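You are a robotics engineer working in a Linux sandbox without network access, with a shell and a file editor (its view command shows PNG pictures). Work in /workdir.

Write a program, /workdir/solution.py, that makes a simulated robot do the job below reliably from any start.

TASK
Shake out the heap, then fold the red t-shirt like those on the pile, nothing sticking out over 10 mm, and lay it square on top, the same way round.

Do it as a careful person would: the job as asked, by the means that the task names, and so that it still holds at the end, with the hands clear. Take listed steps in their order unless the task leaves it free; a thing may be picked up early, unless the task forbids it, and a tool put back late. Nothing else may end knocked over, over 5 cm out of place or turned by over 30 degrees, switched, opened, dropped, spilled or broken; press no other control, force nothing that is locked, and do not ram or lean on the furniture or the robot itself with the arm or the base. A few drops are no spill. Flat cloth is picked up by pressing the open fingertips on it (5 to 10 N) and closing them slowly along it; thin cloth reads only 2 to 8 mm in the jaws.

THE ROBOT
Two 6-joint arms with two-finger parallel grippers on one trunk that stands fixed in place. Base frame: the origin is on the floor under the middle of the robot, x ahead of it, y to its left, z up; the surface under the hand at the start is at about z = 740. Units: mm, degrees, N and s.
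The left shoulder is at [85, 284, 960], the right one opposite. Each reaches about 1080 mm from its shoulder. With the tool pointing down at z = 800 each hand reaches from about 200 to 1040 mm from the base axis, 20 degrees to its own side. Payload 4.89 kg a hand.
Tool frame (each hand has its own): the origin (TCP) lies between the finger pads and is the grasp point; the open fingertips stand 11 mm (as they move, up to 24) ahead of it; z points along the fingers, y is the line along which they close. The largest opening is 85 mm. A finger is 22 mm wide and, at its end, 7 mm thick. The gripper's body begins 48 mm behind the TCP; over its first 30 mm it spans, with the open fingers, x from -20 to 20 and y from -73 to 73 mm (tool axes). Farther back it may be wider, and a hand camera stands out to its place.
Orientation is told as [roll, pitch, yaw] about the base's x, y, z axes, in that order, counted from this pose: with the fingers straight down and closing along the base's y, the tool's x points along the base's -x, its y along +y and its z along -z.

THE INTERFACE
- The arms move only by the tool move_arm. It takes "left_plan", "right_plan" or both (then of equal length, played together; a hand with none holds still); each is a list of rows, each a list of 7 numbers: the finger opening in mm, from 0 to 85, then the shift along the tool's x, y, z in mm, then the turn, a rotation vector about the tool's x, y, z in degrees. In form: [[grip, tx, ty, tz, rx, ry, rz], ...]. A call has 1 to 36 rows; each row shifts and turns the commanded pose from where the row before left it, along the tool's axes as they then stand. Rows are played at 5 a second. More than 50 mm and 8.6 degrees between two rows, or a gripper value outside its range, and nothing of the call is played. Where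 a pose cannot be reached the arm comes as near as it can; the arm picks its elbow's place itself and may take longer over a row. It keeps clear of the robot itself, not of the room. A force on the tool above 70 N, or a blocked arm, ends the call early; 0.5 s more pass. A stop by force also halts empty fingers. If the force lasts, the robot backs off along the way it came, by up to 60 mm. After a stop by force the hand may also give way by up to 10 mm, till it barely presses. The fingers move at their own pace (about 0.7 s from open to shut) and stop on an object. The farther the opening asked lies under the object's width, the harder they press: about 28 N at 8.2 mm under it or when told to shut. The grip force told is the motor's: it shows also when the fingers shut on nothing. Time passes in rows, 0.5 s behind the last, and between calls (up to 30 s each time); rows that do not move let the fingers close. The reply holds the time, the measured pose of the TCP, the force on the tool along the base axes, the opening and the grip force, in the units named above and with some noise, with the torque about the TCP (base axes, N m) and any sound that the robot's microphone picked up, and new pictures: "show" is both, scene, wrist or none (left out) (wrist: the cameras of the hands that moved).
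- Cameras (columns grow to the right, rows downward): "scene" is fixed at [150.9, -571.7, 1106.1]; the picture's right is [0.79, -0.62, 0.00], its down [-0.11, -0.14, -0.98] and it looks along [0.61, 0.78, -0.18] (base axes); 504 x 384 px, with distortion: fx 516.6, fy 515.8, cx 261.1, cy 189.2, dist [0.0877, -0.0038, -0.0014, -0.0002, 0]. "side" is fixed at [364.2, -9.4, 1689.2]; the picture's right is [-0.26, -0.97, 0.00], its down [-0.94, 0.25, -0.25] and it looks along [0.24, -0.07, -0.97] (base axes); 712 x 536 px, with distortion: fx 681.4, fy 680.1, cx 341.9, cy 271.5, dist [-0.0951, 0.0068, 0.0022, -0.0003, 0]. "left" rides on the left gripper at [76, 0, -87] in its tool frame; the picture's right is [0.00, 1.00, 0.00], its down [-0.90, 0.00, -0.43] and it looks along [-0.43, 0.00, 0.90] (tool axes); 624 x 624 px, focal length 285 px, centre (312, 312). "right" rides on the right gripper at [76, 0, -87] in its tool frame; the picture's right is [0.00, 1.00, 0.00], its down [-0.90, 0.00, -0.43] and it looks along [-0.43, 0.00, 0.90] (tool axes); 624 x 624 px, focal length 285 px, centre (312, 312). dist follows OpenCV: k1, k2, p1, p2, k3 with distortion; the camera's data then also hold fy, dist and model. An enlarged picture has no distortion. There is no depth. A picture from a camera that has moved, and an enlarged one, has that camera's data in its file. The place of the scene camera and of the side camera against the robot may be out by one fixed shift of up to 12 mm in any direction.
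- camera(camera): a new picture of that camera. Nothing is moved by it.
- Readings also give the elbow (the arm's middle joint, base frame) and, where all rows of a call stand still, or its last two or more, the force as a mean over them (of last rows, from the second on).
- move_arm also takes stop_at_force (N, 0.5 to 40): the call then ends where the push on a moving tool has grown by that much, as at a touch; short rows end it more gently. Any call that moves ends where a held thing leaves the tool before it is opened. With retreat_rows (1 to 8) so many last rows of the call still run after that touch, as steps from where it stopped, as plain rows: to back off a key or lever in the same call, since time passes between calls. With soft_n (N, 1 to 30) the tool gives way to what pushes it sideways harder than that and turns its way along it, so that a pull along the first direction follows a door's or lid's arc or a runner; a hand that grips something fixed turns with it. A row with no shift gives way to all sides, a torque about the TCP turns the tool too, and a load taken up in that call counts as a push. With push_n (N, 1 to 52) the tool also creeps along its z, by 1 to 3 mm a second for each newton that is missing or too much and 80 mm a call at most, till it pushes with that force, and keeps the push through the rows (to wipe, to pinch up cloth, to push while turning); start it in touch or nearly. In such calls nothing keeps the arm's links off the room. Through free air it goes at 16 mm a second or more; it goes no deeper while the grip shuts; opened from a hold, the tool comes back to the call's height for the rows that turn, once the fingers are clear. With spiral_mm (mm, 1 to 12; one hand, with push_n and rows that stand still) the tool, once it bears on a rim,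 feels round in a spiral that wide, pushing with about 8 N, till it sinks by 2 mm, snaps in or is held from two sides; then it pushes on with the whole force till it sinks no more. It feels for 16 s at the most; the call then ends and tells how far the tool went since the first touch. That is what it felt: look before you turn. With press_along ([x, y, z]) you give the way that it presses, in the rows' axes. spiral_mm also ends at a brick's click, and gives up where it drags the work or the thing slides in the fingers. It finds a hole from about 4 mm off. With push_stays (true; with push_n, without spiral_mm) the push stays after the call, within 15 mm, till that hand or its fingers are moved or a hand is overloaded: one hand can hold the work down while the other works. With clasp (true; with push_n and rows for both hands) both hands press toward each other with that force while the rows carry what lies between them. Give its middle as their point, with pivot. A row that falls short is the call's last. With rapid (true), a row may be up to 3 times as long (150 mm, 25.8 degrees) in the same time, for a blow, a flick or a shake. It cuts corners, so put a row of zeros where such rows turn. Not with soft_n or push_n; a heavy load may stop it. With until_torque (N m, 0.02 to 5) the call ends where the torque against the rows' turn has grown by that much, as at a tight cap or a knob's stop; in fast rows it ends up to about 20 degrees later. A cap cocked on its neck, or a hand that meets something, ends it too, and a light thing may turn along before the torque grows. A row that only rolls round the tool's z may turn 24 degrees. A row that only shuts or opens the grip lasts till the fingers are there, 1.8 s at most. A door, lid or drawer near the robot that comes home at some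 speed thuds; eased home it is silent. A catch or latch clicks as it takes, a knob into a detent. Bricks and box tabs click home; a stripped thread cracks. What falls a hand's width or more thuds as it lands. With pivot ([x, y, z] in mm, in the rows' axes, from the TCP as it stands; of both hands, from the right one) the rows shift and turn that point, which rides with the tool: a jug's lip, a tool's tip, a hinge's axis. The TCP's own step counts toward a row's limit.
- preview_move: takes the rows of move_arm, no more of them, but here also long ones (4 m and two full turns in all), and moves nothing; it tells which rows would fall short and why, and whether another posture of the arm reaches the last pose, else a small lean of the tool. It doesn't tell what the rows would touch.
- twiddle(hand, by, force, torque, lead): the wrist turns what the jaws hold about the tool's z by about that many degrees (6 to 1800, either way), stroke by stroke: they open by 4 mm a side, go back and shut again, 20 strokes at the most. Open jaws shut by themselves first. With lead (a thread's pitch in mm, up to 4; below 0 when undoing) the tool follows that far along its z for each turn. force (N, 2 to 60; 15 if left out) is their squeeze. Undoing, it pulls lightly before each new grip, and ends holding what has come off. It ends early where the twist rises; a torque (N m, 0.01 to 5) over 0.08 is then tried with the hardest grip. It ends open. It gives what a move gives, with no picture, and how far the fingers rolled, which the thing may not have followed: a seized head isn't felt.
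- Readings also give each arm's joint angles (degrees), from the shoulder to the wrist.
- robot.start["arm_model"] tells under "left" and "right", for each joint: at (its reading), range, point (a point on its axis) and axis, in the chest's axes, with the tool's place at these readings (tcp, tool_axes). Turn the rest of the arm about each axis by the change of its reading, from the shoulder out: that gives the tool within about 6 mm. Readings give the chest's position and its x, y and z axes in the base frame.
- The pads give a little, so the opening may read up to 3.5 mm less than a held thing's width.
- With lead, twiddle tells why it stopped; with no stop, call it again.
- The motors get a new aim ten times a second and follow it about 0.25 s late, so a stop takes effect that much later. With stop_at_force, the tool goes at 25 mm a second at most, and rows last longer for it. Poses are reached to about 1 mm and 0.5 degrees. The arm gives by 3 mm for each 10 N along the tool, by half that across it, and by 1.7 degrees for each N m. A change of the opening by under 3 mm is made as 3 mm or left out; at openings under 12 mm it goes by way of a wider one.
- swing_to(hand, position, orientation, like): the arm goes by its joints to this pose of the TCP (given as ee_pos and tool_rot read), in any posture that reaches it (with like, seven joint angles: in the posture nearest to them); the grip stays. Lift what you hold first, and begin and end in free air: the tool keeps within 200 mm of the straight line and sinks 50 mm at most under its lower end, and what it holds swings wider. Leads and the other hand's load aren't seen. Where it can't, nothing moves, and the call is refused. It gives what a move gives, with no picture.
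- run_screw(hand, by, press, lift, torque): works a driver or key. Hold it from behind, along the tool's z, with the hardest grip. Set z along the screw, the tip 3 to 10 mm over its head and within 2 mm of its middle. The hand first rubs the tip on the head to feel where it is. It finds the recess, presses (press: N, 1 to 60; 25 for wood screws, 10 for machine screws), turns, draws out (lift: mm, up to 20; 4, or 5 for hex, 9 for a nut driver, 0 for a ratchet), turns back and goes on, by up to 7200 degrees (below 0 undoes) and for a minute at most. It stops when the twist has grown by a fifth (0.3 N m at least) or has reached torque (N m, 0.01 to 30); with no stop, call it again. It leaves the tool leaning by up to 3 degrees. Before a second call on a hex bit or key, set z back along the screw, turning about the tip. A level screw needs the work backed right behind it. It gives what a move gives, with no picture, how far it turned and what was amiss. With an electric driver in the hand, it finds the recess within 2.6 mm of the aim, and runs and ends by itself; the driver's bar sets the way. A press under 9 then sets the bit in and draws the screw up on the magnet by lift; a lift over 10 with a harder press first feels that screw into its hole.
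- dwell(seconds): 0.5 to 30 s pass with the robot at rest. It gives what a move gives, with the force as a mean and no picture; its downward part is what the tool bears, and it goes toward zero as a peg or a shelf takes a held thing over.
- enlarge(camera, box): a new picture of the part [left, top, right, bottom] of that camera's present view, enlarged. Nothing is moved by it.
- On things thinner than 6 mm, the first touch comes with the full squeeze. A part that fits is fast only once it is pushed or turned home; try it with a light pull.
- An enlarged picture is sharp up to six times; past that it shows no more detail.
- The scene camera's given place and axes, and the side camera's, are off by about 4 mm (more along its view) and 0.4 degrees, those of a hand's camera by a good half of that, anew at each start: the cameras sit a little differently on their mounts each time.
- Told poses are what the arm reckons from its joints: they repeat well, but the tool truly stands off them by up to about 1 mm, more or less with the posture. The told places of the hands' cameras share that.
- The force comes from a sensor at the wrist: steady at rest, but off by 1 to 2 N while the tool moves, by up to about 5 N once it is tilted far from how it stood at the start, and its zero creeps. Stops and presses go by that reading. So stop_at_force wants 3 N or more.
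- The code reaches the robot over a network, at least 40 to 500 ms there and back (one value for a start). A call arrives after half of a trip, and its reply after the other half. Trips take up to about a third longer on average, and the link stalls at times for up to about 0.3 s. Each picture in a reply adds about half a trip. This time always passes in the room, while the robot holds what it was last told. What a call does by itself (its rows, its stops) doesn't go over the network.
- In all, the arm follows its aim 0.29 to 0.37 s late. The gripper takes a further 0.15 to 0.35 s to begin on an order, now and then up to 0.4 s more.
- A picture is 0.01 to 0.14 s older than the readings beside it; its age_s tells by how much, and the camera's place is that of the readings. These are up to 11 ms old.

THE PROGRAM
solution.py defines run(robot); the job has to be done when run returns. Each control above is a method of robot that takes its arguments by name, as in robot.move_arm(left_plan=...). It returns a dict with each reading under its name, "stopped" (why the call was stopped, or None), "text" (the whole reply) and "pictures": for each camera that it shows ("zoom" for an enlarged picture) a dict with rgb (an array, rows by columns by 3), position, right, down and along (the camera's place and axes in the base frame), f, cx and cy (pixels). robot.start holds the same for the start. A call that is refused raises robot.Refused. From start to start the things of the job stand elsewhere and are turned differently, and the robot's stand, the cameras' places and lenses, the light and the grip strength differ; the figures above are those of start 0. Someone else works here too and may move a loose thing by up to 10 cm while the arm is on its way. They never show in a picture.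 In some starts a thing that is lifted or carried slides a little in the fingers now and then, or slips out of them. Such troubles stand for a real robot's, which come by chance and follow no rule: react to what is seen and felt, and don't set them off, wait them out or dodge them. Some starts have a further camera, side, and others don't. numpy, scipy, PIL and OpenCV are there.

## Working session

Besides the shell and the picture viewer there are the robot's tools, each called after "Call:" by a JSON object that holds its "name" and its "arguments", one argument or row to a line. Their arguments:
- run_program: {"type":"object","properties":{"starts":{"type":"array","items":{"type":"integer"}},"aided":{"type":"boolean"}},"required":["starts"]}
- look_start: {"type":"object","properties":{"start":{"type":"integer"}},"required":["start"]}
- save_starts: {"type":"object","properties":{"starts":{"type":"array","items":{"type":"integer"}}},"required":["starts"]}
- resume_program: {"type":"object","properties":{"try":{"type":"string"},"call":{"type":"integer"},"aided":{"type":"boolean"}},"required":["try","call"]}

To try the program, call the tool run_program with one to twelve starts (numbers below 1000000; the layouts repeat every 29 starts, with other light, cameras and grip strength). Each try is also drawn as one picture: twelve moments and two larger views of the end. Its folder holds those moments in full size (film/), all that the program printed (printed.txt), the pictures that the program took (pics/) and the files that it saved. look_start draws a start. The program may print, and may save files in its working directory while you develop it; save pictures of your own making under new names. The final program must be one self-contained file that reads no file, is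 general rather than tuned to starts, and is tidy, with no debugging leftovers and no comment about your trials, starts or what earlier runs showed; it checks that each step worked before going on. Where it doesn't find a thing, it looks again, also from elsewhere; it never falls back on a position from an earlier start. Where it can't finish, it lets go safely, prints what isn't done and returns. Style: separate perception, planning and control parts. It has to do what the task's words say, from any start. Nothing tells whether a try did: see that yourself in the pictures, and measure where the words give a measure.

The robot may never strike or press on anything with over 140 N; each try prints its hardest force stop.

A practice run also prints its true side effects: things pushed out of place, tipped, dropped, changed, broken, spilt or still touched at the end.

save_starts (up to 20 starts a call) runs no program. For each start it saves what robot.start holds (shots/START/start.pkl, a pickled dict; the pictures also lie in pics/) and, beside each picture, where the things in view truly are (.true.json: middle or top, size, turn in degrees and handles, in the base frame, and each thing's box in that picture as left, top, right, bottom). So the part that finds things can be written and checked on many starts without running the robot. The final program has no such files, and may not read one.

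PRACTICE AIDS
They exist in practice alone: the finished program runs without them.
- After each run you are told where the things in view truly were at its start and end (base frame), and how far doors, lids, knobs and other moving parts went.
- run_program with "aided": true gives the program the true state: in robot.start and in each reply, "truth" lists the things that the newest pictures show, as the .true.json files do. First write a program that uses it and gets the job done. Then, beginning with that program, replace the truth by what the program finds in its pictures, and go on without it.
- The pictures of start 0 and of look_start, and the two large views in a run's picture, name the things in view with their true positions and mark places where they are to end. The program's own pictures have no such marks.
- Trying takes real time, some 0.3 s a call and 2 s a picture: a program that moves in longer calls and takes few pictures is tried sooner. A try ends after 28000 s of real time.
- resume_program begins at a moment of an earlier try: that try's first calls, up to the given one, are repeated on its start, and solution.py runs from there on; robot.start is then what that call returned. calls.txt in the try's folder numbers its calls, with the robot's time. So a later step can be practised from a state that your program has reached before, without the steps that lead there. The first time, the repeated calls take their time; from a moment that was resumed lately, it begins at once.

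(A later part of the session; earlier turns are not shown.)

```bash
cd /workdir; cat src/a_geometry.py src/e_task.py
```

```text
"""Shake out a crumpled t-shirt, fold it like those on the pile and lay it on top.

The shirt is shaken and spread until it lies flat on its face.  Its sides are folded in and its
hem is folded up.  Both hands then lift the packet by its crease and draw it onto the pile, which
turns it face up.  The hand cameras check every step; a step that went wrong is done again or the
shirt is shaken out anew.

Parts: geometry, arm model, perception, planning, control, task.  Units: mm, degrees, N.
"""
import itertools
from contextlib import suppress
from dataclasses import dataclass, replace

import cv2
import numpy as np
from scipy import ndimage
from scipy.spatial import cKDTree
from scipy.spatial.transform import Rotation

# ======================================================================================
# Geometry
# ======================================================================================

HANDS = ("left", "right")
SIDE = {"left": 1, "right": -1}
UP = np.array([0.0, 0.0, 1.0])
TABLE = 740.0


def toward(angle):
    return np.array([np.cos(np.radians(angle)), np.sin(np.radians(angle))])


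def heading(vector):
    return float(np.degrees(np.arctan2(vector[1], vector[0])))


def length(vector):
    return float(np.linalg.norm(vector))


def unit(vector):
    return np.asarray(vector, float) / max(length(vector), 1e-9)


def wrap(angle, period=360.0):
    return (angle + period / 2) % period - period / 2


def at(xy, z):
    return np.array([xy[0], xy[1], z], float)


def other(hand):
    return HANDS[1 - HANDS.index(hand)]


@dataclass(frozen=True)
class Frame:
    """Axes on the table: u along the angle, v to the left of it."""
    origin: np.ndarray
    angle: float

    @property
    def u(self):
        return toward(self.angle)

    @property
    def v(self):
        return toward(self.angle + 90)

    def world(self, points):
        return self.origin + np.asarray(points, float) @ np.array([self.u, self.v])

    def local(self, points):
        return (np.asarray(points, float) - self.origin) @ np.array([self.u, self.v]).T


def trace(polygon, spacing, smooth=1.0):
    """Evenly spaced points round a polygon, anticlockwise, and their outward normals."""
    polygon = np.asarray(polygon, float)
    if cv2.contourArea(polygon.astype("f4"), True) < 0:
        polygon = polygon[::-1]
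    closed = np.vstack([polygon, polygon[:1]])
    run = np.r_[0, np.cumsum(np.linalg.norm(np.diff(closed, axis=0), axis=1))]
    marks = np.linspace(0, run[-1], max(8, int(run[-1] / spacing)), endpoint=False)
    points = np.stack([np.interp(marks, run, closed[:, k]) for k in (0, 1)], axis=1)
    tangents = ndimage.gaussian_filter1d(points, smooth, axis=0, order=1, mode="wrap")
    tangents /= np.maximum(np.linalg.norm(tangents, axis=1, keepdims=True), 1e-9)
    return points, np.stack([tangents[:, 1], -tangents[:, 0]], axis=1)


def mirrored(half):
    return np.array(list(half) + [(u, -v) for u, v in reversed(half) if v], float)


# The cut of the t-shirt: u runs from the tips of the collar to the hem, v across.
COLLAR, SHOULDER, SLEEVE, HEM = (0, 46), (22, 88), (104, 232), (388, 145)
PATTERN = mirrored([(11, 0), (8, 27), COLLAR, (12, 66), (36, 121), (46, 142), (80, 198), SLEEVE,
                    (177, 184), (166, 147), HEM])


def on_side(landmark, side):
    return np.array([landmark[0], side * landmark[1]], float)


# ======================================================================================
# Arm model
# ======================================================================================

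POINTING_DOWN = np.diag([-1.0, 1.0, -1.0])
FINGERTIP = 24.0
ARM_BASE = {hand: np.array([60.0, 420.0 * SIDE[hand], 960.0]) for hand in HANDS}
UPPER_ARM, FOREARM, WRIST_OFFSET, WRIST_LINK, TOOL_LENGTH = 425.0, 392.0, 134.0, 100.0, 266.0


@dataclass(frozen=True)
class Pose:
    """A hand: place of its shut fingertips, turn about the vertical, lean of the wrist, opening.

    At yaw 0 the fingers close along y.  The lean is a level vector, in degrees, toward the wrist.
    A swift pose is gone to in a single beat.
    """
    tip: np.ndarray
    yaw: float = 0.0
    lean: np.ndarray = (0.0, 0.0)
    grip: float = 0.0
    swift: bool = False

    def axes(self):
        tilt = cv2.Rodrigues(np.radians([-self.lean[1], self.lean[0], 0.0]))[0]
        turn = cv2.Rodrigues(np.radians([0.0, 0.0, self.yaw]))[0]
        return tilt @ turn @ POINTING_DOWN

    def tcp(self):
        return self.tip - FINGERTIP * self.axes()[:, 2]

    def but(self, **changes):
        return replace(self, **changes)

    def shifted(self, shift):
        return replace(self, tip=self.tip + shift)

    def blend(self, goal, part):
        def mix(a, b):
            return np.asarray(a, float) * (1 - part) + np.asarray(b, float) * part
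        return goal.but(tip=mix(self.tip, goal.tip), yaw=float(mix(self.yaw, goal.yaw)),
                        lean=mix(self.lean, goal.lean))


def arm_heading(hand, wrist):
    ray = wrist[:2] - ARM_BASE[hand][:2]
    return heading(ray) + SIDE[hand] * np.degrees(np.arcsin(min(1.0, WRIST_OFFSET / length(ray))))


class Posture:
    """The elbow-up posture of one arm at a pose, and what it has to spare."""

    def __init__(self, hand, pose):
        axes, base, tip = pose.axes(), ARM_BASE[hand], pose.tip
        along = axes[:, 2]
        wrist = tip - TOOL_LENGTH * along
        bearing = arm_heading(hand, wrist)
        ahead, left = at(toward(bearing), 0), at(toward(bearing + 90), 0)
        link = unit([along[1] * left[2] - along[2] * left[1], along[2] * left[0] - along[0] * left[2],
                     along[0] * left[1] - along[1] * left[0]])
        joint = wrist - WRIST_LINK * link
        out, up = (joint - base) @ ahead, joint[2] - base[2]
        span = np.hypot(out, up)
        cosine = (UPPER_ARM ** 2 + span ** 2 - FOREARM ** 2) / (2 * UPPER_ARM * span)
        rise = np.arctan2(up, out) + np.arccos(np.clip(cosine, -1, 1))
        elbow = base + UPPER_ARM * (np.cos(rise) * ahead + np.sin(rise) * UP)
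        forearm_end, inboard = joint + 127 * SIDE[hand] * left, -138 * SIDE[hand] * left
        knuckles = (22 + pose.grip / 3) * axes[:, 1]
        self.reach = UPPER_ARM + FOREARM - span
        self.bend = np.degrees(np.arccos(np.clip(unit(elbow - base) @ unit(joint - elbow), -1, 1)))
        self.from_trunk = min(length((wrist - base)[:2]) - 280, wrist[0] - 130, tip[0] - 215)
        self.twist = 175 - abs(pose.yaw - bearing)
        self.links = [(tip - 10 * along, tip - 72 * along, 16),
                      (tip - 85 * along - knuckles, tip - 85 * along + knuckles, 20),
                      (tip - 110 * along, wrist - 20 * along, 42),
                      (tip + axes @ [76, 0, -111], tip + axes @ [40, 0, -134], 28),
                      (wrist, joint - 15 * link, 42), (joint, forearm_end, 42), (forearm_end, elbow, 42)]
        self.upper_arm = [(elbow, elbow + inboard, 100), (elbow + inboard, base + inboard, 100)]
        self.above_table = min(min(a[2], b[2]) - radius for a, b, radius in self.links[1:]) - TABLE

    def balls(self, whole=False):
        """Centres and radii of balls that fill the arm from the elbow on, or the whole of it."""
        links, parts = self.links + whole * self.upper_arm, np.linspace(0, 1, 9)[:, None]
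        return (np.vstack([a + parts * (b - a) for a, b, _ in links]),
                np.repeat([radius for _, _, radius in links], len(parts)))

    def gap(self, neighbour):
        (p, r), (q, s) = self.balls(whole=True), neighbour.balls(whole=True)
        return float((np.linalg.norm(p[:, None] - q[None], axis=2) - r[:, None] - s[None]).min())


def within_reach(hand, pose, level_fingers=False, spare=12.0):
    """The same fingertip place, leaning just enough more for the arm to get there.

    With level_fingers the hand leans about the line of its jaws if that will do.
    """
    def slack(candidate):
        posture = Posture(hand, candidate)
        return min(posture.reach, posture.from_trunk) - spare

    if slack(pose) >= 0:
        return pose
    home = unit(ARM_BASE[hand][:2] - pose.tip[:2]) * (1 if Posture(hand, pose).reach < spare else -1)
    lean = np.asarray(pose.lean, float)
    goals = [58 * home, 80 * home]
    if level_fingers:
        across = toward(pose.yaw)
        goals.insert(0, lean + across * (42 * np.sign(across @ home) - lean @ across))
    for goal in goals:
        limit = pose.but(lean=goal)
        if slack(limit) >= 0:
            low, high = 0.0, 1.0
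            for _ in range(7):
                middle = (low + high) / 2
                low, high = (low, middle) if slack(pose.blend(limit, middle)) >= 0 else (middle, high)
            return pose.blend(limit, high)
    return limit


# ======================================================================================
# Task
# ======================================================================================

VANTAGES = [(560, 220, 1140, 14), (640, 200, 1140, 0), (720, 220, 1120, -14),
            (560, 480, 1160, 0), (760, 450, 1140, -10), (450, 150, 1200, 0)]
TRIES = 4
ATTEMPTS = 6
LAST_START, TIME_LIMIT = 850.0, 1250.0


class Job:
    """The steps of the job, each checked by a fresh look at the shirt."""

    def __init__(self, robot):
        self.hands = Hands(robot)
        self.room = self.pile = self.cloth = None
        self.doubted = False
        self.attempts = 0
        self.stage = "shaken out"

    @property
    def time(self):
        return self.hands.reading["t"]

    @property
    def may_start_over(self):
        return self.attempts < ATTEMPTS and self.time < LAST_START

    def demand(self, faults):
        """Give up this attempt over any fault, as long as another one can follow."""
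        if faults and self.may_start_over:
            raise Mishap(" and ".join(faults))

    # Looking

    def view(self, place, height):
        return self.hands.photos({hand: lookout(hand, place, height) for hand in HANDS}, self.room)

    def survey(self):
        """Look over the table until the shirt and the pile are found; returns the shirt's place."""
        photos = []
        for x, y, z, lean in VANTAGES:
            photos += self.hands.photos({hand: Pose(at((x, y * SIDE[hand]), z), 0.0, (lean, 0.0), 85.0)
                                         for hand in HANDS}, self.room)
            if len(photos) < 6:
                continue
            shirt, pile = spot_shirt(photos), spot_pile(photos)
            if shirt is not None and (pile or self.pile):
                if pile and self.measure_pile(pile[0]) or self.pile:
                    free = bare_table(photos, shirt) | under_shirt(photos, shirt)
                    self.room = self.room or Room(free, self.pile.frame.origin)
                    return shirt
        raise Mishap("the red t-shirt or the pile isn't to be seen")

    def measure_pile(self, place):
        for height in (330, 420, 500):
            photos = self.view(place, height)
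            pile, spotted = find_pile(photos), spot_pile(photos)
            if pile:
                self.pile = pile
                return True
            place = spotted[0] if spotted else place
        return False

    def look(self, place, height=480, z=TABLE + 4):
        """See the whole shirt, looking elsewhere if it isn't at the place."""
        for _ in range(TRIES):
            photos = self.view(place, height)
            middle = spot_shirt(photos)
            if middle is None:
                place = self.survey()
                continue
            self.cloth = Cloth(photos, middle, z)
            if self.cloth.whole:
                self.room = self.room.updated(photos, middle, self.pile.frame.origin)
                return self.cloth
            place, height = self.cloth.middle, min(height + 70, 560)
        raise Mishap("the whole shirt doesn't come into view")

    def look_at_strip(self, frame):
        """The frame of the shirt as it lies on its face."""
        found = find_collar(self.look(frame.world((190, 0)), 450), frame.angle)
        if found is None:
            raise Mishap("the collar doesn't lie flat")
        return found

    def look_at_packet(self, frame, floor):
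        return Packet(self.look(frame.origin, floor - TABLE + 320, floor + 14), frame.angle)

    # Handling

    def approach(self, plan):
        """Go above the holds and make sure that the shirt still lies there."""
        photos = self.hands.photos({hand: poses[0].shifted(80 * UP) for hand, poses in plan.items()}, self.room)
        moved = any(has_moved(self.cloth, photo, poses[0].tip[:2]) for poses, photo in zip(plan.values(), photos))
        self.doubted = moved and not self.doubted
        if self.doubted:
            raise Missed("the shirt lies elsewhere now")

    def spread(self, rounds):
        """Do the first of these rounds that the arms can; returns its kind and site."""
        for spread in rounds:
            planned = plan_spread(self.room, spread)
            if planned:
                plan, site = planned
                self.approach(plan)
                self.hands.spread(plan, site.u)
                self.look(site.world((-spread.drop / 2, 0)))
                return spread.kind, site
        raise Mishap("the hands can't get at the shirt")

    def carry(self, tracks, step, opening):
        """Move the cloth along the tracks; returns False if it wasn't taken and still lies as it did."""
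        plan, margin = assign(tracks)
        if margin < -15:
            raise Mishap("the hands can't get at the shirt there")
        try:
            self.approach(plan)
            self.hands.carry(plan, step, opening)
        except Missed:
            return False
        return True

    # Steps

    def shake_out(self):
        """Spread the shirt until it lies flat on its face; returns its frame."""
        self.stage = "shaken out"
        history, misses = [], 0
        while not ready_to_fold(fit := Fit(self.cloth), self.room, history):
            if self.time > TIME_LIMIT:
                raise Mishap("it doesn't come to lie flat")
            rounds = next_spreads(fit, self.room, self.pile, history)
            try:
                history.append(self.spread(rounds[misses // 2 % len(rounds):]))
                misses = 0
            except Missed:
                misses += 1
                self.look(self.cloth.middle)
            except Slipped:
                history = []
                self.recover()
        return find_collar(self.cloth, fit.frame.angle) or fit.frame

    def fold_sides(self, frame):
        """Fold both sides in; returns the frame of the strip."""
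        self.stage = "folded"
        half_width = self.pile.width / 2 - 1
        for side in (1, -1):
            for _ in range(TRIES):
                tracks = side_fold_tracks(self.cloth, frame, side, half_width)
                if not tracks:
                    break
                self.carry(tracks, 25, 22)
                frame = self.look_at_strip(frame)
            if np.abs(side_errors(self.cloth, frame, side, half_width)).max() > 22:
                self.demand(["a side isn't folded straight"])
        return frame

    def fold_in_half(self, frame):
        """Fold the hem up; returns the packet, which lies on its face."""
        for _ in range(TRIES):
            if self.carry(hem_fold_tracks(self.cloth, frame), 35, 28):
                packet = self.look_at_packet(Frame(frame.world((100, 0)), frame.angle + 180), TABLE)
                self.demand(packet.faults(self.pile))
                return packet
            frame = self.look_at_strip(frame)
        raise Mishap("the fingers don't get the hem")

    def stack(self, packet):
        """Lay the packet on the pile, face up; returns what is wrong with it there."""
        self.stage = "laid on the pile"
        for _ in range(TRIES):
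            if not self.measure_pile(self.pile.frame.origin):
                self.survey()
            if self.carry(transfer_tracks(packet, self.pile), 35, 34):
                packet = self.look_at_packet(self.pile.frame, self.pile.top)
                faults = packet.faults(self.pile) + packet.misplacings(self.pile)
                self.demand(faults)
                return faults
            packet = self.look_at_packet(packet.frame, TABLE)
        raise Mishap("the fingers don't get the folded shirt")

    def let_go(self):
        if self.room:
            self.hands.let_go(self.room.roomiest())

    def recover(self):
        """Put down what the hands hold and find the shirt again."""
        self.let_go()
        self.look(self.room.roomiest() if self.cloth else self.survey(), 480 if self.cloth else 330)

    def do(self):
        """Returns what is left undone."""
        while True:
            self.attempts += 1
            try:
                self.recover()
                return self.stack(self.fold_in_half(self.fold_sides(self.shake_out())))
            except Mishap as mishap:
                if not self.may_start_over:
                    return [f"the shirt isn't {self.stage}: {mishap}"]
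                print(f"Starting over: {mishap}.")


def run(robot):
    job = Job(robot)
    try:
        undone = job.do()
    finally:
        job.let_go()
        with suppress(Mishap):
            job.hands.travel({}, job.room)
    print("Not done: " + "; ".join(undone) + "." if undone else "The shirt lies folded on the pile.")
```

```bash
cd /workdir; cat src/b_perception.py
```

```text
# ======================================================================================
# Perception
# ======================================================================================

class Grid:
    """Cells over the table; rows run along x, columns along y."""

    def __init__(self, low, high, step):
        self.low, self.step = np.asarray(low, float), step
        axes = [np.arange(a, b, step) for a, b in zip(low, high)]
        self.xy = np.stack(np.meshgrid(*axes, indexing="ij"), axis=-1)

    def sample(self, values, points, outside=0.0):
        cells = (np.asarray(points, float) - self.low) / self.step
        return ndimage.map_coordinates(values.astype("f4"), np.moveaxis(cells, -1, 0), order=1, cval=outside)

    def border(self, mask):
        contours = cv2.findContours(mask.astype("u1"), cv2.RETR_EXTERNAL, cv2.CHAIN_APPROX_NONE)[0]
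        return self.low + self.step * max(contours, key=cv2.contourArea)[:, 0, ::-1]

    def fill(self, polygon):
        mask = np.zeros(self.xy.shape[:2], "u1")
        cells = (np.asarray(polygon) - self.low) / self.step
        return cv2.fillPoly(mask, [np.round(cells[:, ::-1]).astype("i4")], 1) > 0

    def depth(self, mask):
        """Distance to the edge of a mask: positive inside, negative outside."""
        inside = cv2.distanceTransform(mask.astype("u1"), cv2.DIST_L2, 5)
        outside = cv2.distanceTransform((~mask).astype("u1"), cv2.DIST_L2, 5)
        return self.step * np.clip(np.where(mask, inside - 0.5, 0.5 - outside), -1000, 1000)


WORKSPACE = Grid((160, -800), (1320, 760), 4.0)


class Photo:
    """A hand camera's picture, balanced so that the table is white."""

    def __init__(self, picture, neighbour=None, jaws_open=True):
        self.place = np.asarray(picture["position"], float)
        self.axes = np.array([picture[key] for key in ("right", "down", "along")], float)
        self.focal, self.centre = picture["f"], np.array([picture["cx"], picture["cy"]], float)
        self.rgb = np.asarray(picture["rgb"], "f4")
        self.clear = np.zeros(self.rgb.shape[:2], "u1")
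        self.clear[2:336, 2:-2] = self.clear[336:410, 2:135] = self.clear[336:410, 489:-2] = 1
        self.clear[336:470, 230:395] = jaws_open
        if neighbour is not None:
            self.clear[self.hidden_by(*neighbour.balls())] = 0
        self.rgb = self.rgb / self.table_colour()

    def hidden_by(self, centres, radii):
        rows, columns = self.clear.shape
        pixels = np.stack(np.meshgrid(np.arange(2, columns, 4), np.arange(2, rows, 4)), axis=-1)
        rays = np.dstack([(pixels - self.centre) / self.focal, np.ones(pixels.shape[:2])]) @ self.axes
        rays /= np.linalg.norm(rays, axis=-1, keepdims=True)
        tangents = np.sqrt(np.maximum(np.sum((centres - self.place) ** 2, axis=1) - (radii + 10) ** 2, 0))
        hidden = (rays @ (centres - self.place).T > tangents).any(axis=-1)
        return cv2.resize(hidden.astype("u1"), (columns, rows), interpolation=cv2.INTER_NEAREST) > 0

    def project(self, points):
        local = (points - self.place) @ self.axes.T
        return self.centre + self.focal * local[..., :2] / np.maximum(local[..., 2:], 1.0), local[..., 2]

    def slant(self, points, z):
        """The tangent of the angle from the vertical under which the camera sees these places."""
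        return np.linalg.norm(points - self.place[:2], axis=-1) / (self.place[2] - z)

    def rectify(self, grid, z):
        """The picture as if seen straight from above at height z, and where it is unhidden."""
        pixels = self.project(np.dstack([grid.xy, np.full(grid.xy.shape[:2], z)]))[0]
        pixels = np.clip(pixels, -10, 2000).astype("f4")
        return (cv2.remap(self.rgb, pixels, None, cv2.INTER_LINEAR, borderMode=cv2.BORDER_REPLICATE) + 0.01,
                cv2.remap(self.clear, pixels, None, cv2.INTER_NEAREST) > 0)

    def table_colour(self):
        colours = self.rgb[::3, ::3][self.clear[::3, ::3] > 0]
        pale = colours[colours.min(axis=1) > 0.72 * colours.max(axis=1)]
        if len(pale) < 200:
            return np.full(3, 200.0, "f4")
        brightness = pale.sum(axis=1)
        return np.median(pale[brightness >= np.median(brightness)], axis=0)


def is_red(rgb):
    red, green, blue = np.moveaxis(rgb, -1, 0)
    return (green < 0.76 * red) & (blue > 0.68 * green) & (blue < 0.8 * red) & (red > 0.2)


def blobs(mask, least):
    """The connected parts of a mask that have at least so many cells."""
    count, labels, stats, _ = cv2.connectedComponentsWithStats(mask.astype("u1"))
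    return [labels == k for k in range(1, count) if stats[k, cv2.CC_STAT_AREA] >= least]


def opened(mask, size):
    disc = cv2.getStructuringElement(cv2.MORPH_ELLIPSE, (size, size))
    return cv2.morphologyEx(mask.astype("u1"), cv2.MORPH_OPEN, disc) > 0


def grown(mask, size):
    return cv2.dilate(mask.astype("u1"), cv2.getStructuringElement(cv2.MORPH_ELLIPSE, (size, size))) > 0


def spot_shirt(photos):
    """The rough middle of the biggest bright red cloth in any of the photos, or None."""
    best, most = None, 0
    for photo in photos:
        rgb, seen = photo.rectify(WORKSPACE, TABLE + 10)
        for blob in blobs(opened(is_red(rgb) & seen, 3), 300):
            red, green, blue = np.median(rgb[blob], axis=0)
            if green < 0.63 * red and blue > 0.8 * green and red > 0.6 and blob.sum() > most:
                points = WORKSPACE.xy[blob]
                best, most = (points.min(axis=0) + points.max(axis=0)) / 2, blob.sum()
    return best


class Cloth:
    """The shirt seen from above: outline, print, and whether all of it was in view.

    Each edge is taken mostly from the camera that looks straightest down on it.
    """

    def __init__(self, photos, middle, z):
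        self.z, self.photos = z, photos
        self.grid = grid = Grid(middle - 380, middle + 380, 1.0)
        views = [photo.rectify(grid, z) for photo in photos]
        masks = [opened(is_red(rgb) & seen, 5) for rgb, seen in views]
        near = np.linalg.norm(grid.xy - middle, axis=-1) < 150
        body = max(blobs(np.any(masks, axis=0), 1), key=lambda blob: (blob & near).sum())
        sights = [np.clip(grid.depth(seen) / 15, 0, 1) for _, seen in views]
        weights = [sight * (np.exp(-(photo.slant(grid.xy, z) / 0.4) ** 2) + 0.01)
                   for sight, photo in zip(sights, photos)]
        depths = [np.clip(grid.depth(ndimage.binary_fill_holes(mask & body) | ~seen & body), -25, 25)
                  for mask, (_, seen) in zip(masks, views)]
        depth = np.sum(np.multiply(weights, depths), axis=0) / (np.sum(weights, axis=0) + 1e-6)
        self.mask = ndimage.binary_fill_holes(max(blobs(ndimage.gaussian_filter(depth, 1.5) > 0.01, 1), key=np.sum))
        self.outline, self.normals = trace(grid.border(self.mask), 2.0, 2.5)
        self.outline = self.outline + 0.5 * self.normals
        self.points = grid.xy[::3, ::3][self.mask[::3, ::3]]
        self.area = float(self.mask.sum())
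        self.middle = (self.outline.min(axis=0) + self.outline.max(axis=0)) / 2
        self.whole = bool(grid.sample(np.sum(sights, axis=0), self.outline + 5 * self.normals).min() > 0.5)
        pale = np.any([seen & (rgb[..., 1] > 0.7) & ~is_red(rgb) for rgb, seen in views], axis=0)
        pale = opened(pale & (grid.depth(self.mask) > 5), 5)
        self.print = grid.xy[pale].mean(axis=0) if pale.sum() > 250 else None

    def farthest(self, direction):
        return self.outline[np.argmax(self.outline @ direction)]

    def edge_along(self, point, outward):
        """Where a ray from a point of the shirt leaves it."""
        ray = point + np.arange(0, 300.0)[:, None] * outward
        inside = np.nonzero(self.grid.sample(self.mask, ray) > 0.5)[0]
        if not len(inside):
            return np.array(point, float)
        gaps = np.nonzero(np.diff(inside) > 3)[0]
        return ray[inside[gaps[0]] if len(gaps) else inside[-1]]

    def half_width(self, frame, u, side):
        """How far the edge lies to one side of the frame's u axis."""
        return side * frame.local(self.edge_along(frame.world((u, 0)), side * frame.v))[1]

    def end(self, frame, v):
        """How far along the frame's u axis the shirt reaches at some v, seen from the hem's half."""
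        return frame.local(self.edge_along(frame.world((300, v)), frame.u))[0]


class Fit:
    """The pattern, from some u on, laid over a shirt so that as much of both outlines as possible agrees."""

    def __init__(self, cloth, beyond=-np.inf):
        points, normals = trace(PATTERN, 5.0)
        self.cloth, self.points, self.normals = cloth, points[points[:, 0] > beyond], normals[points[:, 0] > beyond]
        self.tree = cKDTree(np.hstack([cloth.outline, 18 * cloth.normals]))
        self.frame = max((self.refine(frame) for frame in self.guesses()), key=self.score)
        self.misfit = self.distances(self.frame)[0]

    def guesses(self):
        points, normals = self.cloth.outline[::3], self.cloth.normals[::3]
        low, cell, found = self.cloth.middle - 400, 8.0, []
        for angle in range(0, 360, 5):
            turn = Frame(np.zeros(2), angle)
            mine, theirs = np.nonzero(normals @ turn.world(self.normals).T > 0.95)
            cells = np.clip((points[mine] - turn.world(self.points)[theirs] - low) / cell, 0, 99).astype(int)
            votes = np.bincount(cells[:, 0] * 100 + cells[:, 1], minlength=10000).reshape(100, 100)
            votes = cv2.GaussianBlur(votes.astype("f4"), (0, 0), 0.9)
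            peak = np.unravel_index(votes.argmax(), votes.shape)
            found.append((votes.max(), Frame(low + cell * (np.array(peak) + 0.5), angle)))
        return [frame for _, frame in sorted(found, key=lambda item: -item[0])[:24]]

    def distances(self, frame):
        normals = Frame(np.zeros(2), frame.angle).world(self.normals)
        return self.tree.query(np.hstack([frame.world(self.points), 18 * normals]))

    def refine(self, frame):
        for scale in (20, 16, 12, 10, 10, 10, 10):
            distance, nearest = self.distances(frame)
            weight = 1 / (1 + (distance / scale) ** 2) ** 2
            points, normals = frame.world(self.points), self.cloth.normals[nearest]
            pivot = points.mean(axis=0)
            arms = (points - pivot) / 200
            rows = np.column_stack([normals, arms[:, 0] * normals[:, 1] - arms[:, 1] * normals[:, 0]])
            errors = np.sum((self.cloth.outline[nearest] - points) * normals, axis=1)
            step = np.linalg.solve((rows.T * weight) @ rows + 0.2 * np.eye(3), (rows.T * weight) @ errors)
            turn = np.degrees(step[2] / 200)
            frame = Frame(Frame(pivot + step[:2], turn).world(frame.origin - pivot), wrap(frame.angle + turn))
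        return frame

    def score(self, frame):
        agreeing = 5.0 * np.exp(-(self.distances(frame)[0] / 14) ** 2).sum()
        covered = grown(self.cloth.grid.fill(frame.world(PATTERN))[::3, ::3], 11)
        return agreeing - 9 * (self.cloth.mask[::3, ::3] & ~covered).sum() / 100

    def agreement(self, landmark, radius=60.0, tolerance=16.0):
        """The share of the pattern's edge round a landmark that the shirt's edge follows."""
        near = np.linalg.norm(self.points - landmark, axis=1) < radius
        return float(np.mean(self.misfit[near] < tolerance))

    def shows_yoke(self):
        """Whether the collar and the shoulders lie spread out; a wide open shirt needs less proof."""
        shoulders = sum(self.agreement(on_side((36, 121), side), 35) for side in (1, -1))
        if self.cloth.area > 72000:
            return self.agreement((10, 0), 85) > 0.78 and shoulders > 0.95
        return self.agreement((10, 0), 85, tolerance=9) > 0.88 and shoulders > 1.45

    def lies_flat(self):
        """Whether the body is spread out smooth; the sleeves may be turned in."""
        parts = [((HEM[0], 0), 110, 0.8), ((10, 0), 85, 0.75)]
        parts += [(on_side(place, side), 70, 0.6) for side in (1, -1) for place in (HEM, (260, HEM[1]))]
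        parts += [(on_side(SHOULDER, side), 30, 0.6) for side in (1, -1)]
        return all(self.agreement(place, radius) >= least for place, radius, least in parts)


def find_hem(fit):
    """The corners of the hem, if the fit of the shirt's lower end shows it lying bare; else None."""
    cloth, flanks = fit.cloth, [fit.agreement(on_side((320, HEM[1]), side), 45) for side in (1, -1)]
    if np.mean(fit.misfit < 16) < 0.9 or min(flanks) < 0.8:
        return None
    corners = []
    for side in (1, -1):
        expected = fit.frame.world(on_side(HEM, side))
        near = cloth.outline[np.linalg.norm(cloth.outline - expected, axis=1) < 45]
        if not len(near):
            return None
        corners.append(near[np.argmax(near @ (fit.frame.u + side * fit.frame.v))])
    return corners


def find_collar(cloth, angle):
    """A frame between the tips of the collar, u along the shirt at about this angle; None if they don't show."""
    turn = Frame(np.zeros(2), square_up(cloth.outline, cloth.normals, angle)[0].angle)
    local = turn.local(cloth.outline)

    def tip(v):
        near = local[np.abs(local[:, 1] - v) < 22]
        if not len(near):
            return np.array([np.inf, v])
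        return np.average(near, axis=0, weights=np.exp((near[:, 0].min() - near[:, 0]) / 1.5))

    first = tip(local[local[:, 0].argmin(), 1])
    second = min((tip(first[1] + 2 * COLLAR[1] * side) for side in (1, -1)), key=lambda point: point[0])
    return Frame(turn.world((first + second) / 2), turn.angle) if second[0] - first[0] < 16 else None


@dataclass(frozen=True)
class Pile:
    """The top shirt of the pile: a frame at its middle with u toward the collar, its size, top and hue."""
    frame: Frame
    length: float
    width: float
    top: float
    hue: float

    def corners(self):
        return self.frame.world(np.array([self.length, self.width]) / 2 * [(1, 1), (-1, 1), (-1, -1), (1, -1)])

    def distance(self, points):
        """How far these places lie outside the pile."""
        beyond = np.abs(self.frame.local(points)) - np.array([self.length, self.width]) / 2
        return np.linalg.norm(np.maximum(beyond, 0), axis=-1)

    def shows_beside(self, packet):
        """Whether a broad piece of the top shirt lies bare beside the packet on it."""
        grid = packet.cloth.grid
        away = (np.abs(packet.frame.local(grid.xy)) - (packet.length / 2, packet.width / 2)).max(axis=-1) > 22
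        views = [photo.rectify(grid, self.top) for photo in packet.cloth.photos]
        bare = np.all([hue_mask(rgb, self.hue) & seen for rgb, seen in views], axis=0)
        return opened(bare & away & (self.distance(grid.xy) < 110), 5).sum() > 250


class Packet:
    """The folded shirt: a frame at its middle with u toward the collar, and its size."""

    def __init__(self, cloth, angle):
        self.cloth = cloth
        self.frame, (self.length, self.width) = square_up(cloth.outline, cloth.normals, angle)
        self.outline = self.frame.local(cloth.outline)

    def sticking_out(self):
        """How far anything stands out from the three folded edges."""
        u, v = self.outline.T
        worst = 0.0
        for out, along, size in ((v, u, self.length), (-v, u, self.length), (-u, v, self.width)):
            edge = [out[np.abs(along - place) < 3].max() for place in np.linspace(-0.36, 0.36, 15) * size]
            worst = max(worst, out.max() - np.median(edge))
        return worst

    def collar_lead(self):
        """How far the collar stands ahead of the corners beside it, where the hem would show."""
        u, v = self.outline.T
        return u[np.abs(v) < 60].max() - u[np.abs(v) > 68].max(initial=-self.length)

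    def faults(self, pile):
        """What keeps it from being folded like the shirts on the pile."""
        checks = {
            "it isn't as long as those on the pile": -12 < self.length - pile.length < 26,
            "it isn't as wide as those on the pile": -14 < self.width - pile.width < 24,
            "it isn't square": self.cloth.area > 0.83 * self.length * self.width,
            "something sticks out at a side": self.sticking_out() < 10,
            "the hem sticks out beyond the shoulders": self.collar_lead() > -4,
        }
        return [fault for fault, fine in checks.items() if not fine]

    def misplacings(self, pile):
        """What keeps it from lying on the pile as the others do."""
        local = pile.frame.local(self.cloth.outline)
        half = np.array([pile.length, pile.width]) / 2
        edges = np.r_[local.max(axis=0) - half, local.min(axis=0) + half]
        checks = {
            "its front doesn't lie on top": self.cloth.print is not None,
            "it lies askew": abs(wrap(self.frame.angle - pile.frame.angle)) < 7,
            "it lies off the pile's edges": np.abs(edges).max() < 25 and not pile.shows_beside(self),
        }
        return [fault for fault, fine in checks.items() if not fine]


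def hue_mask(rgb, hue):
    hsv = cv2.cvtColor(rgb, cv2.COLOR_RGB2HSV)
    return (np.abs(wrap(hsv[..., 0] - hue)) < 11) & (hsv[..., 1] > 0.33) & (hsv[..., 2] > 0.25)


def spot_pile(photos):
    """Middle and hue of a one-coloured, squarish patch of a folded shirt's size on bare table."""
    best, most = None, 0.0
    for photo in photos:
        rgb, seen = photo.rectify(WORKSPACE, TABLE + 28)
        bare = rgb.min(axis=-1) > 0.8 * rgb.max(axis=-1)
        for hue in range(30, 340, 6):
            for blob in blobs(opened(hue_mask(rgb, hue) & seen, 3), 1200):
                middle, sides, _ = cv2.minAreaRect(WORKSPACE.border(blob).astype("f4"))
                ring = grown(blob, 15) & ~grown(blob, 7)
                filled = blob.sum() * WORKSPACE.step ** 2 / (sides[0] * sides[1])
                if min(sides) > 140 and max(sides) < 250 and filled > 0.8 and seen[grown(blob, 5)].all():
                    score = filled * (bare & seen)[ring].mean()
                    if score > max(most, 0.35):
                        colour = np.median(rgb[blob], axis=0).reshape(1, 1, 3)
                        best, most = (np.array(middle), cv2.cvtColor(colour, cv2.COLOR_RGB2HSV)[0, 0, 0]), score
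    return best


def square_up(outline, normals, angle):
    """The angle near the given one that makes most of an outline parallel to the axes."""
    for _ in range(4):
        off = wrap(np.degrees(np.arctan2(normals[:, 1], normals[:, 0])) - angle, 90)
        angle += np.average(off, weights=np.exp(-(off / 12) ** 2) + 1e-6)
    local = Frame(np.zeros(2), angle).local(outline)
    low, high = local.min(axis=0), local.max(axis=0)
    return Frame(Frame(np.zeros(2), angle).world((low + high) / 2), angle), high - low


def find_pile(photos):
    """Measure the pile in photos from two places; None if it isn't wholly seen in two."""
    spotted = spot_pile(photos)
    if spotted is None:
        return None
    middle, hue = spotted
    grid = Grid(middle - 190, middle + 190, 1.5)

    def silhouette(photo, z):
        rgb, seen = photo.rectify(grid, z)
        parts = blobs(opened(hue_mask(rgb, hue), 5), 8000)
        mask = ndimage.binary_fill_holes(max(parts, key=np.sum)) if parts else None
        return (mask, rgb) if parts and seen[grown(mask, 7)].all() else None

    photos = [photo for photo in photos if silhouette(photo, TABLE + 28)]
    if len(photos) < 2:
        return None
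    heights = TABLE + np.array([16.0, 40.0])
    centres = np.array([[grid.xy[(silhouette(photo, z) or silhouette(photo, TABLE + 28))[0]].mean(axis=0)
                         for photo in photos] for z in heights])
    centres -= centres.mean(axis=1, keepdims=True)
    drift = centres[1] - centres[0]
    level = heights[0] - (heights[1] - heights[0]) * np.sum(centres[0] * drift) / (np.sum(drift ** 2) + 1e-6)
    level = float(np.clip(level, TABLE + 10, TABLE + 70))
    views = [view for view in (silhouette(photo, level) for photo in photos) if view]
    if not views:
        return None
    mask = np.mean([grid.depth(mask) for mask, _ in views], axis=0) > 0
    outline, normals = trace(grid.border(mask), 2.0, 4.0)
    shade = np.log(np.mean([rgb.sum(axis=-1) for _, rgb in views], axis=0))
    start = cv2.minAreaRect(outline.astype("f4"))[2]
    frame, size = max((square_up(outline, normals, start + turn) for turn in (0, 90, 180, 270)),
                      key=lambda box: collar_evidence(grid, mask, shade, *box))
    return Pile(Frame(frame.origin, wrap(frame.angle)), size[0], size[1], level + 12, hue)


def collar_evidence(grid, mask, shade, frame, size):
    """How much the +u end of a folded shirt looks like its collar: a dark rib and sloping shoulders."""
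    end = size[0] / 2
    sweep = np.radians(np.linspace(-65, 65, 15))

    def arc(depth):
        return grid.sample(shade, frame.world(np.stack([end - depth * np.cos(sweep), 0.95 * depth * np.sin(sweep)], 1)))

    rib = max(np.mean(arc(depth + 16) - arc(depth)) for depth in range(46, 66, 3))
    depth = grid.depth(mask)
    tips = grid.sample(depth, frame.world([(end, -46), (end, 46)])).mean()
    between = grid.sample(depth, frame.world([(end, -70), (end, 0), (end, 70)])).mean()
    return 50 * rib + tips - between


def bare_table(photos, start):
    """The cells of the workspace that any photo shows as bare table round a place."""
    free = np.zeros(WORKSPACE.xy.shape[:2], bool)
    distance = np.linalg.norm(WORKSPACE.xy - start, axis=-1)
    for photo in photos:
        rgb, seen = photo.rectify(WORKSPACE, TABLE)
        smooth = cv2.GaussianBlur(np.log(rgb), (0, 0), 0.8)
        slope = np.hypot(cv2.Sobel(smooth, -1, 1, 0), cv2.Sobel(smooth, -1, 0, 1)).max(axis=-1) / 8
        tint = np.abs(smooth - smooth.mean(axis=-1, keepdims=True)).max(axis=-1)
        plain = opened(seen & (tint < 0.055) & (slope < 0.022) & (smooth.mean(axis=-1) > -0.6), 7)
        for blob in blobs(plain, 1200):
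            if distance[blob].min() < 260:
                free |= grown(blob, 3)
    return free


def under_shirt(photos, shirt):
    """The cells of the workspace that the shirt at a place hides or shades in any photo."""
    hidden = np.zeros(WORKSPACE.xy.shape[:2], bool)
    distance = np.linalg.norm(WORKSPACE.xy - shirt, axis=-1)
    for photo in photos:
        rgb, seen = photo.rectify(WORKSPACE, TABLE)
        for blob in blobs(is_red(rgb) & seen, 200):
            if distance[blob].min() < 80:
                hidden |= grown(ndimage.binary_fill_holes(blob), 13)
    return hidden


def occupied(photos):
    """The cells of the workspace where every photo shows something that is neither table nor shirt."""
    votes = []
    for photo in photos:
        rgb, seen = photo.rectify(WORKSPACE, TABLE)
        strange = (rgb.min(axis=-1) < 0.7 * rgb.max(axis=-1)) | (rgb.max(axis=-1) < 0.35)
        votes.append(seen & strange & ~grown(is_red(rgb), 7))
    return opened(np.all(votes, axis=0), 3)


class Room:
    """How far each place on the table is from other things and from the table's edges.

    The cameras tell no heights.  So whatever stands far back, other than the pile, is taken to
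    rise steeply, like a stand or a card that leans back.
    """
    FAR_BACK, TALL, STEEPNESS = 420.0, 275.0, 3.0

    def __init__(self, free, pile):
        self.free = free = ~np.any([np.zeros_like(free)] + blobs(~free, 16), axis=0)
        self.front = np.percentile(WORKSPACE.xy[free][:, 0], 0.3)
        behind_front = WORKSPACE.xy[..., 0] - self.front
        self.table = WORKSPACE.depth(free)
        self.air = WORKSPACE.depth(free | (behind_front < 16))
        self.low = WORKSPACE.depth(free | (behind_front < self.FAR_BACK)
                                   | (np.linalg.norm(WORKSPACE.xy - pile, axis=-1) < 200))

    def updated(self, photos, shirt, pile):
        return Room((self.free | bare_table(photos, shirt)) & ~occupied(photos), pile)

    def on_table(self, points):
        return WORKSPACE.sample(self.table, np.atleast_2d(points), -100.0)

    def over_table(self, points):
        return WORKSPACE.sample(self.air, np.maximum(points, WORKSPACE.low), -100.0)

    def from_tall(self, points):
        return WORKSPACE.sample(self.low, np.maximum(points, WORKSPACE.low))

    def gap(self, posture):
        """How far an arm keeps from the tall things."""
        centres, radii = posture.balls()
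        heights = centres[:, 2] - TABLE
        before = self.front + self.FAR_BACK + heights / self.STEEPNESS - centres[:, 0]
        return float((np.max([self.from_tall(centres[:, :2]), heights - self.TALL, before], axis=0) - radii).min())

    def roomiest(self):
        """The middle of a wide free stretch that both hands reach."""
        worth = np.minimum(self.table, 200) - 0.4 * np.linalg.norm(WORKSPACE.xy - (580, 0), axis=-1)
        return WORKSPACE.xy[np.unravel_index(worth.argmax(), worth.shape)]


def find_cuffs(cloth):
    """Frames at the ends of sleeves that stick out of the shirt, u outward, the clearest first."""
    shape = np.array([(-14, -43), (-8, -43), (-2, -42)] + [(0, v) for v in range(-38, 39, 4)]
                     + [(-2, 42), (-8, 43), (-14, 43)], float)
    steps = np.r_[0, np.cumsum(np.linalg.norm(np.diff(shape, axis=0), axis=1))]
    outline, found = cloth.outline, []
    model = (shape - shape.mean(axis=0)) @ [1, 1j]
    for index, scale in itertools.product(range(len(outline)), (0.92, 1.0, 1.06)):
        points = outline[np.round(index + scale * (steps - steps[-1] / 2) / 2).astype(int) % len(outline)]
        seen = (points - points.mean(axis=0)) @ [1, 1j]
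        turn = np.vdot(model, seen)
        error = np.abs(seen - scale * model * turn / abs(turn))
        found.append((np.mean(error ** 4) ** 0.25, Frame(outline[index], np.degrees(np.angle(turn)))))
    cuffs = []
    for error, frame in sorted(found, key=lambda item: item[0]):
        if error < 2.9 and all(length(frame.origin - cuff.origin) > 60 for cuff in cuffs):
            cuffs.append(frame)
    return cuffs


def has_moved(cloth, photo, point):
    """Whether a close view of a place shows the shirt's edge elsewhere than it was."""
    grid = Grid(point - 45, point + 45, 1.5)
    rgb, seen = photo.rectify(grid, cloth.z)
    depth = cloth.grid.sample(cloth.grid.depth(cloth.mask), grid.xy, -50.0)
    red = opened(is_red(rgb), 3)
    bare = ~ndimage.binary_fill_holes(red)
    return np.sum(seen & (red & (depth < -11) | bare & (depth > 11))) * grid.step ** 2 > 300
```

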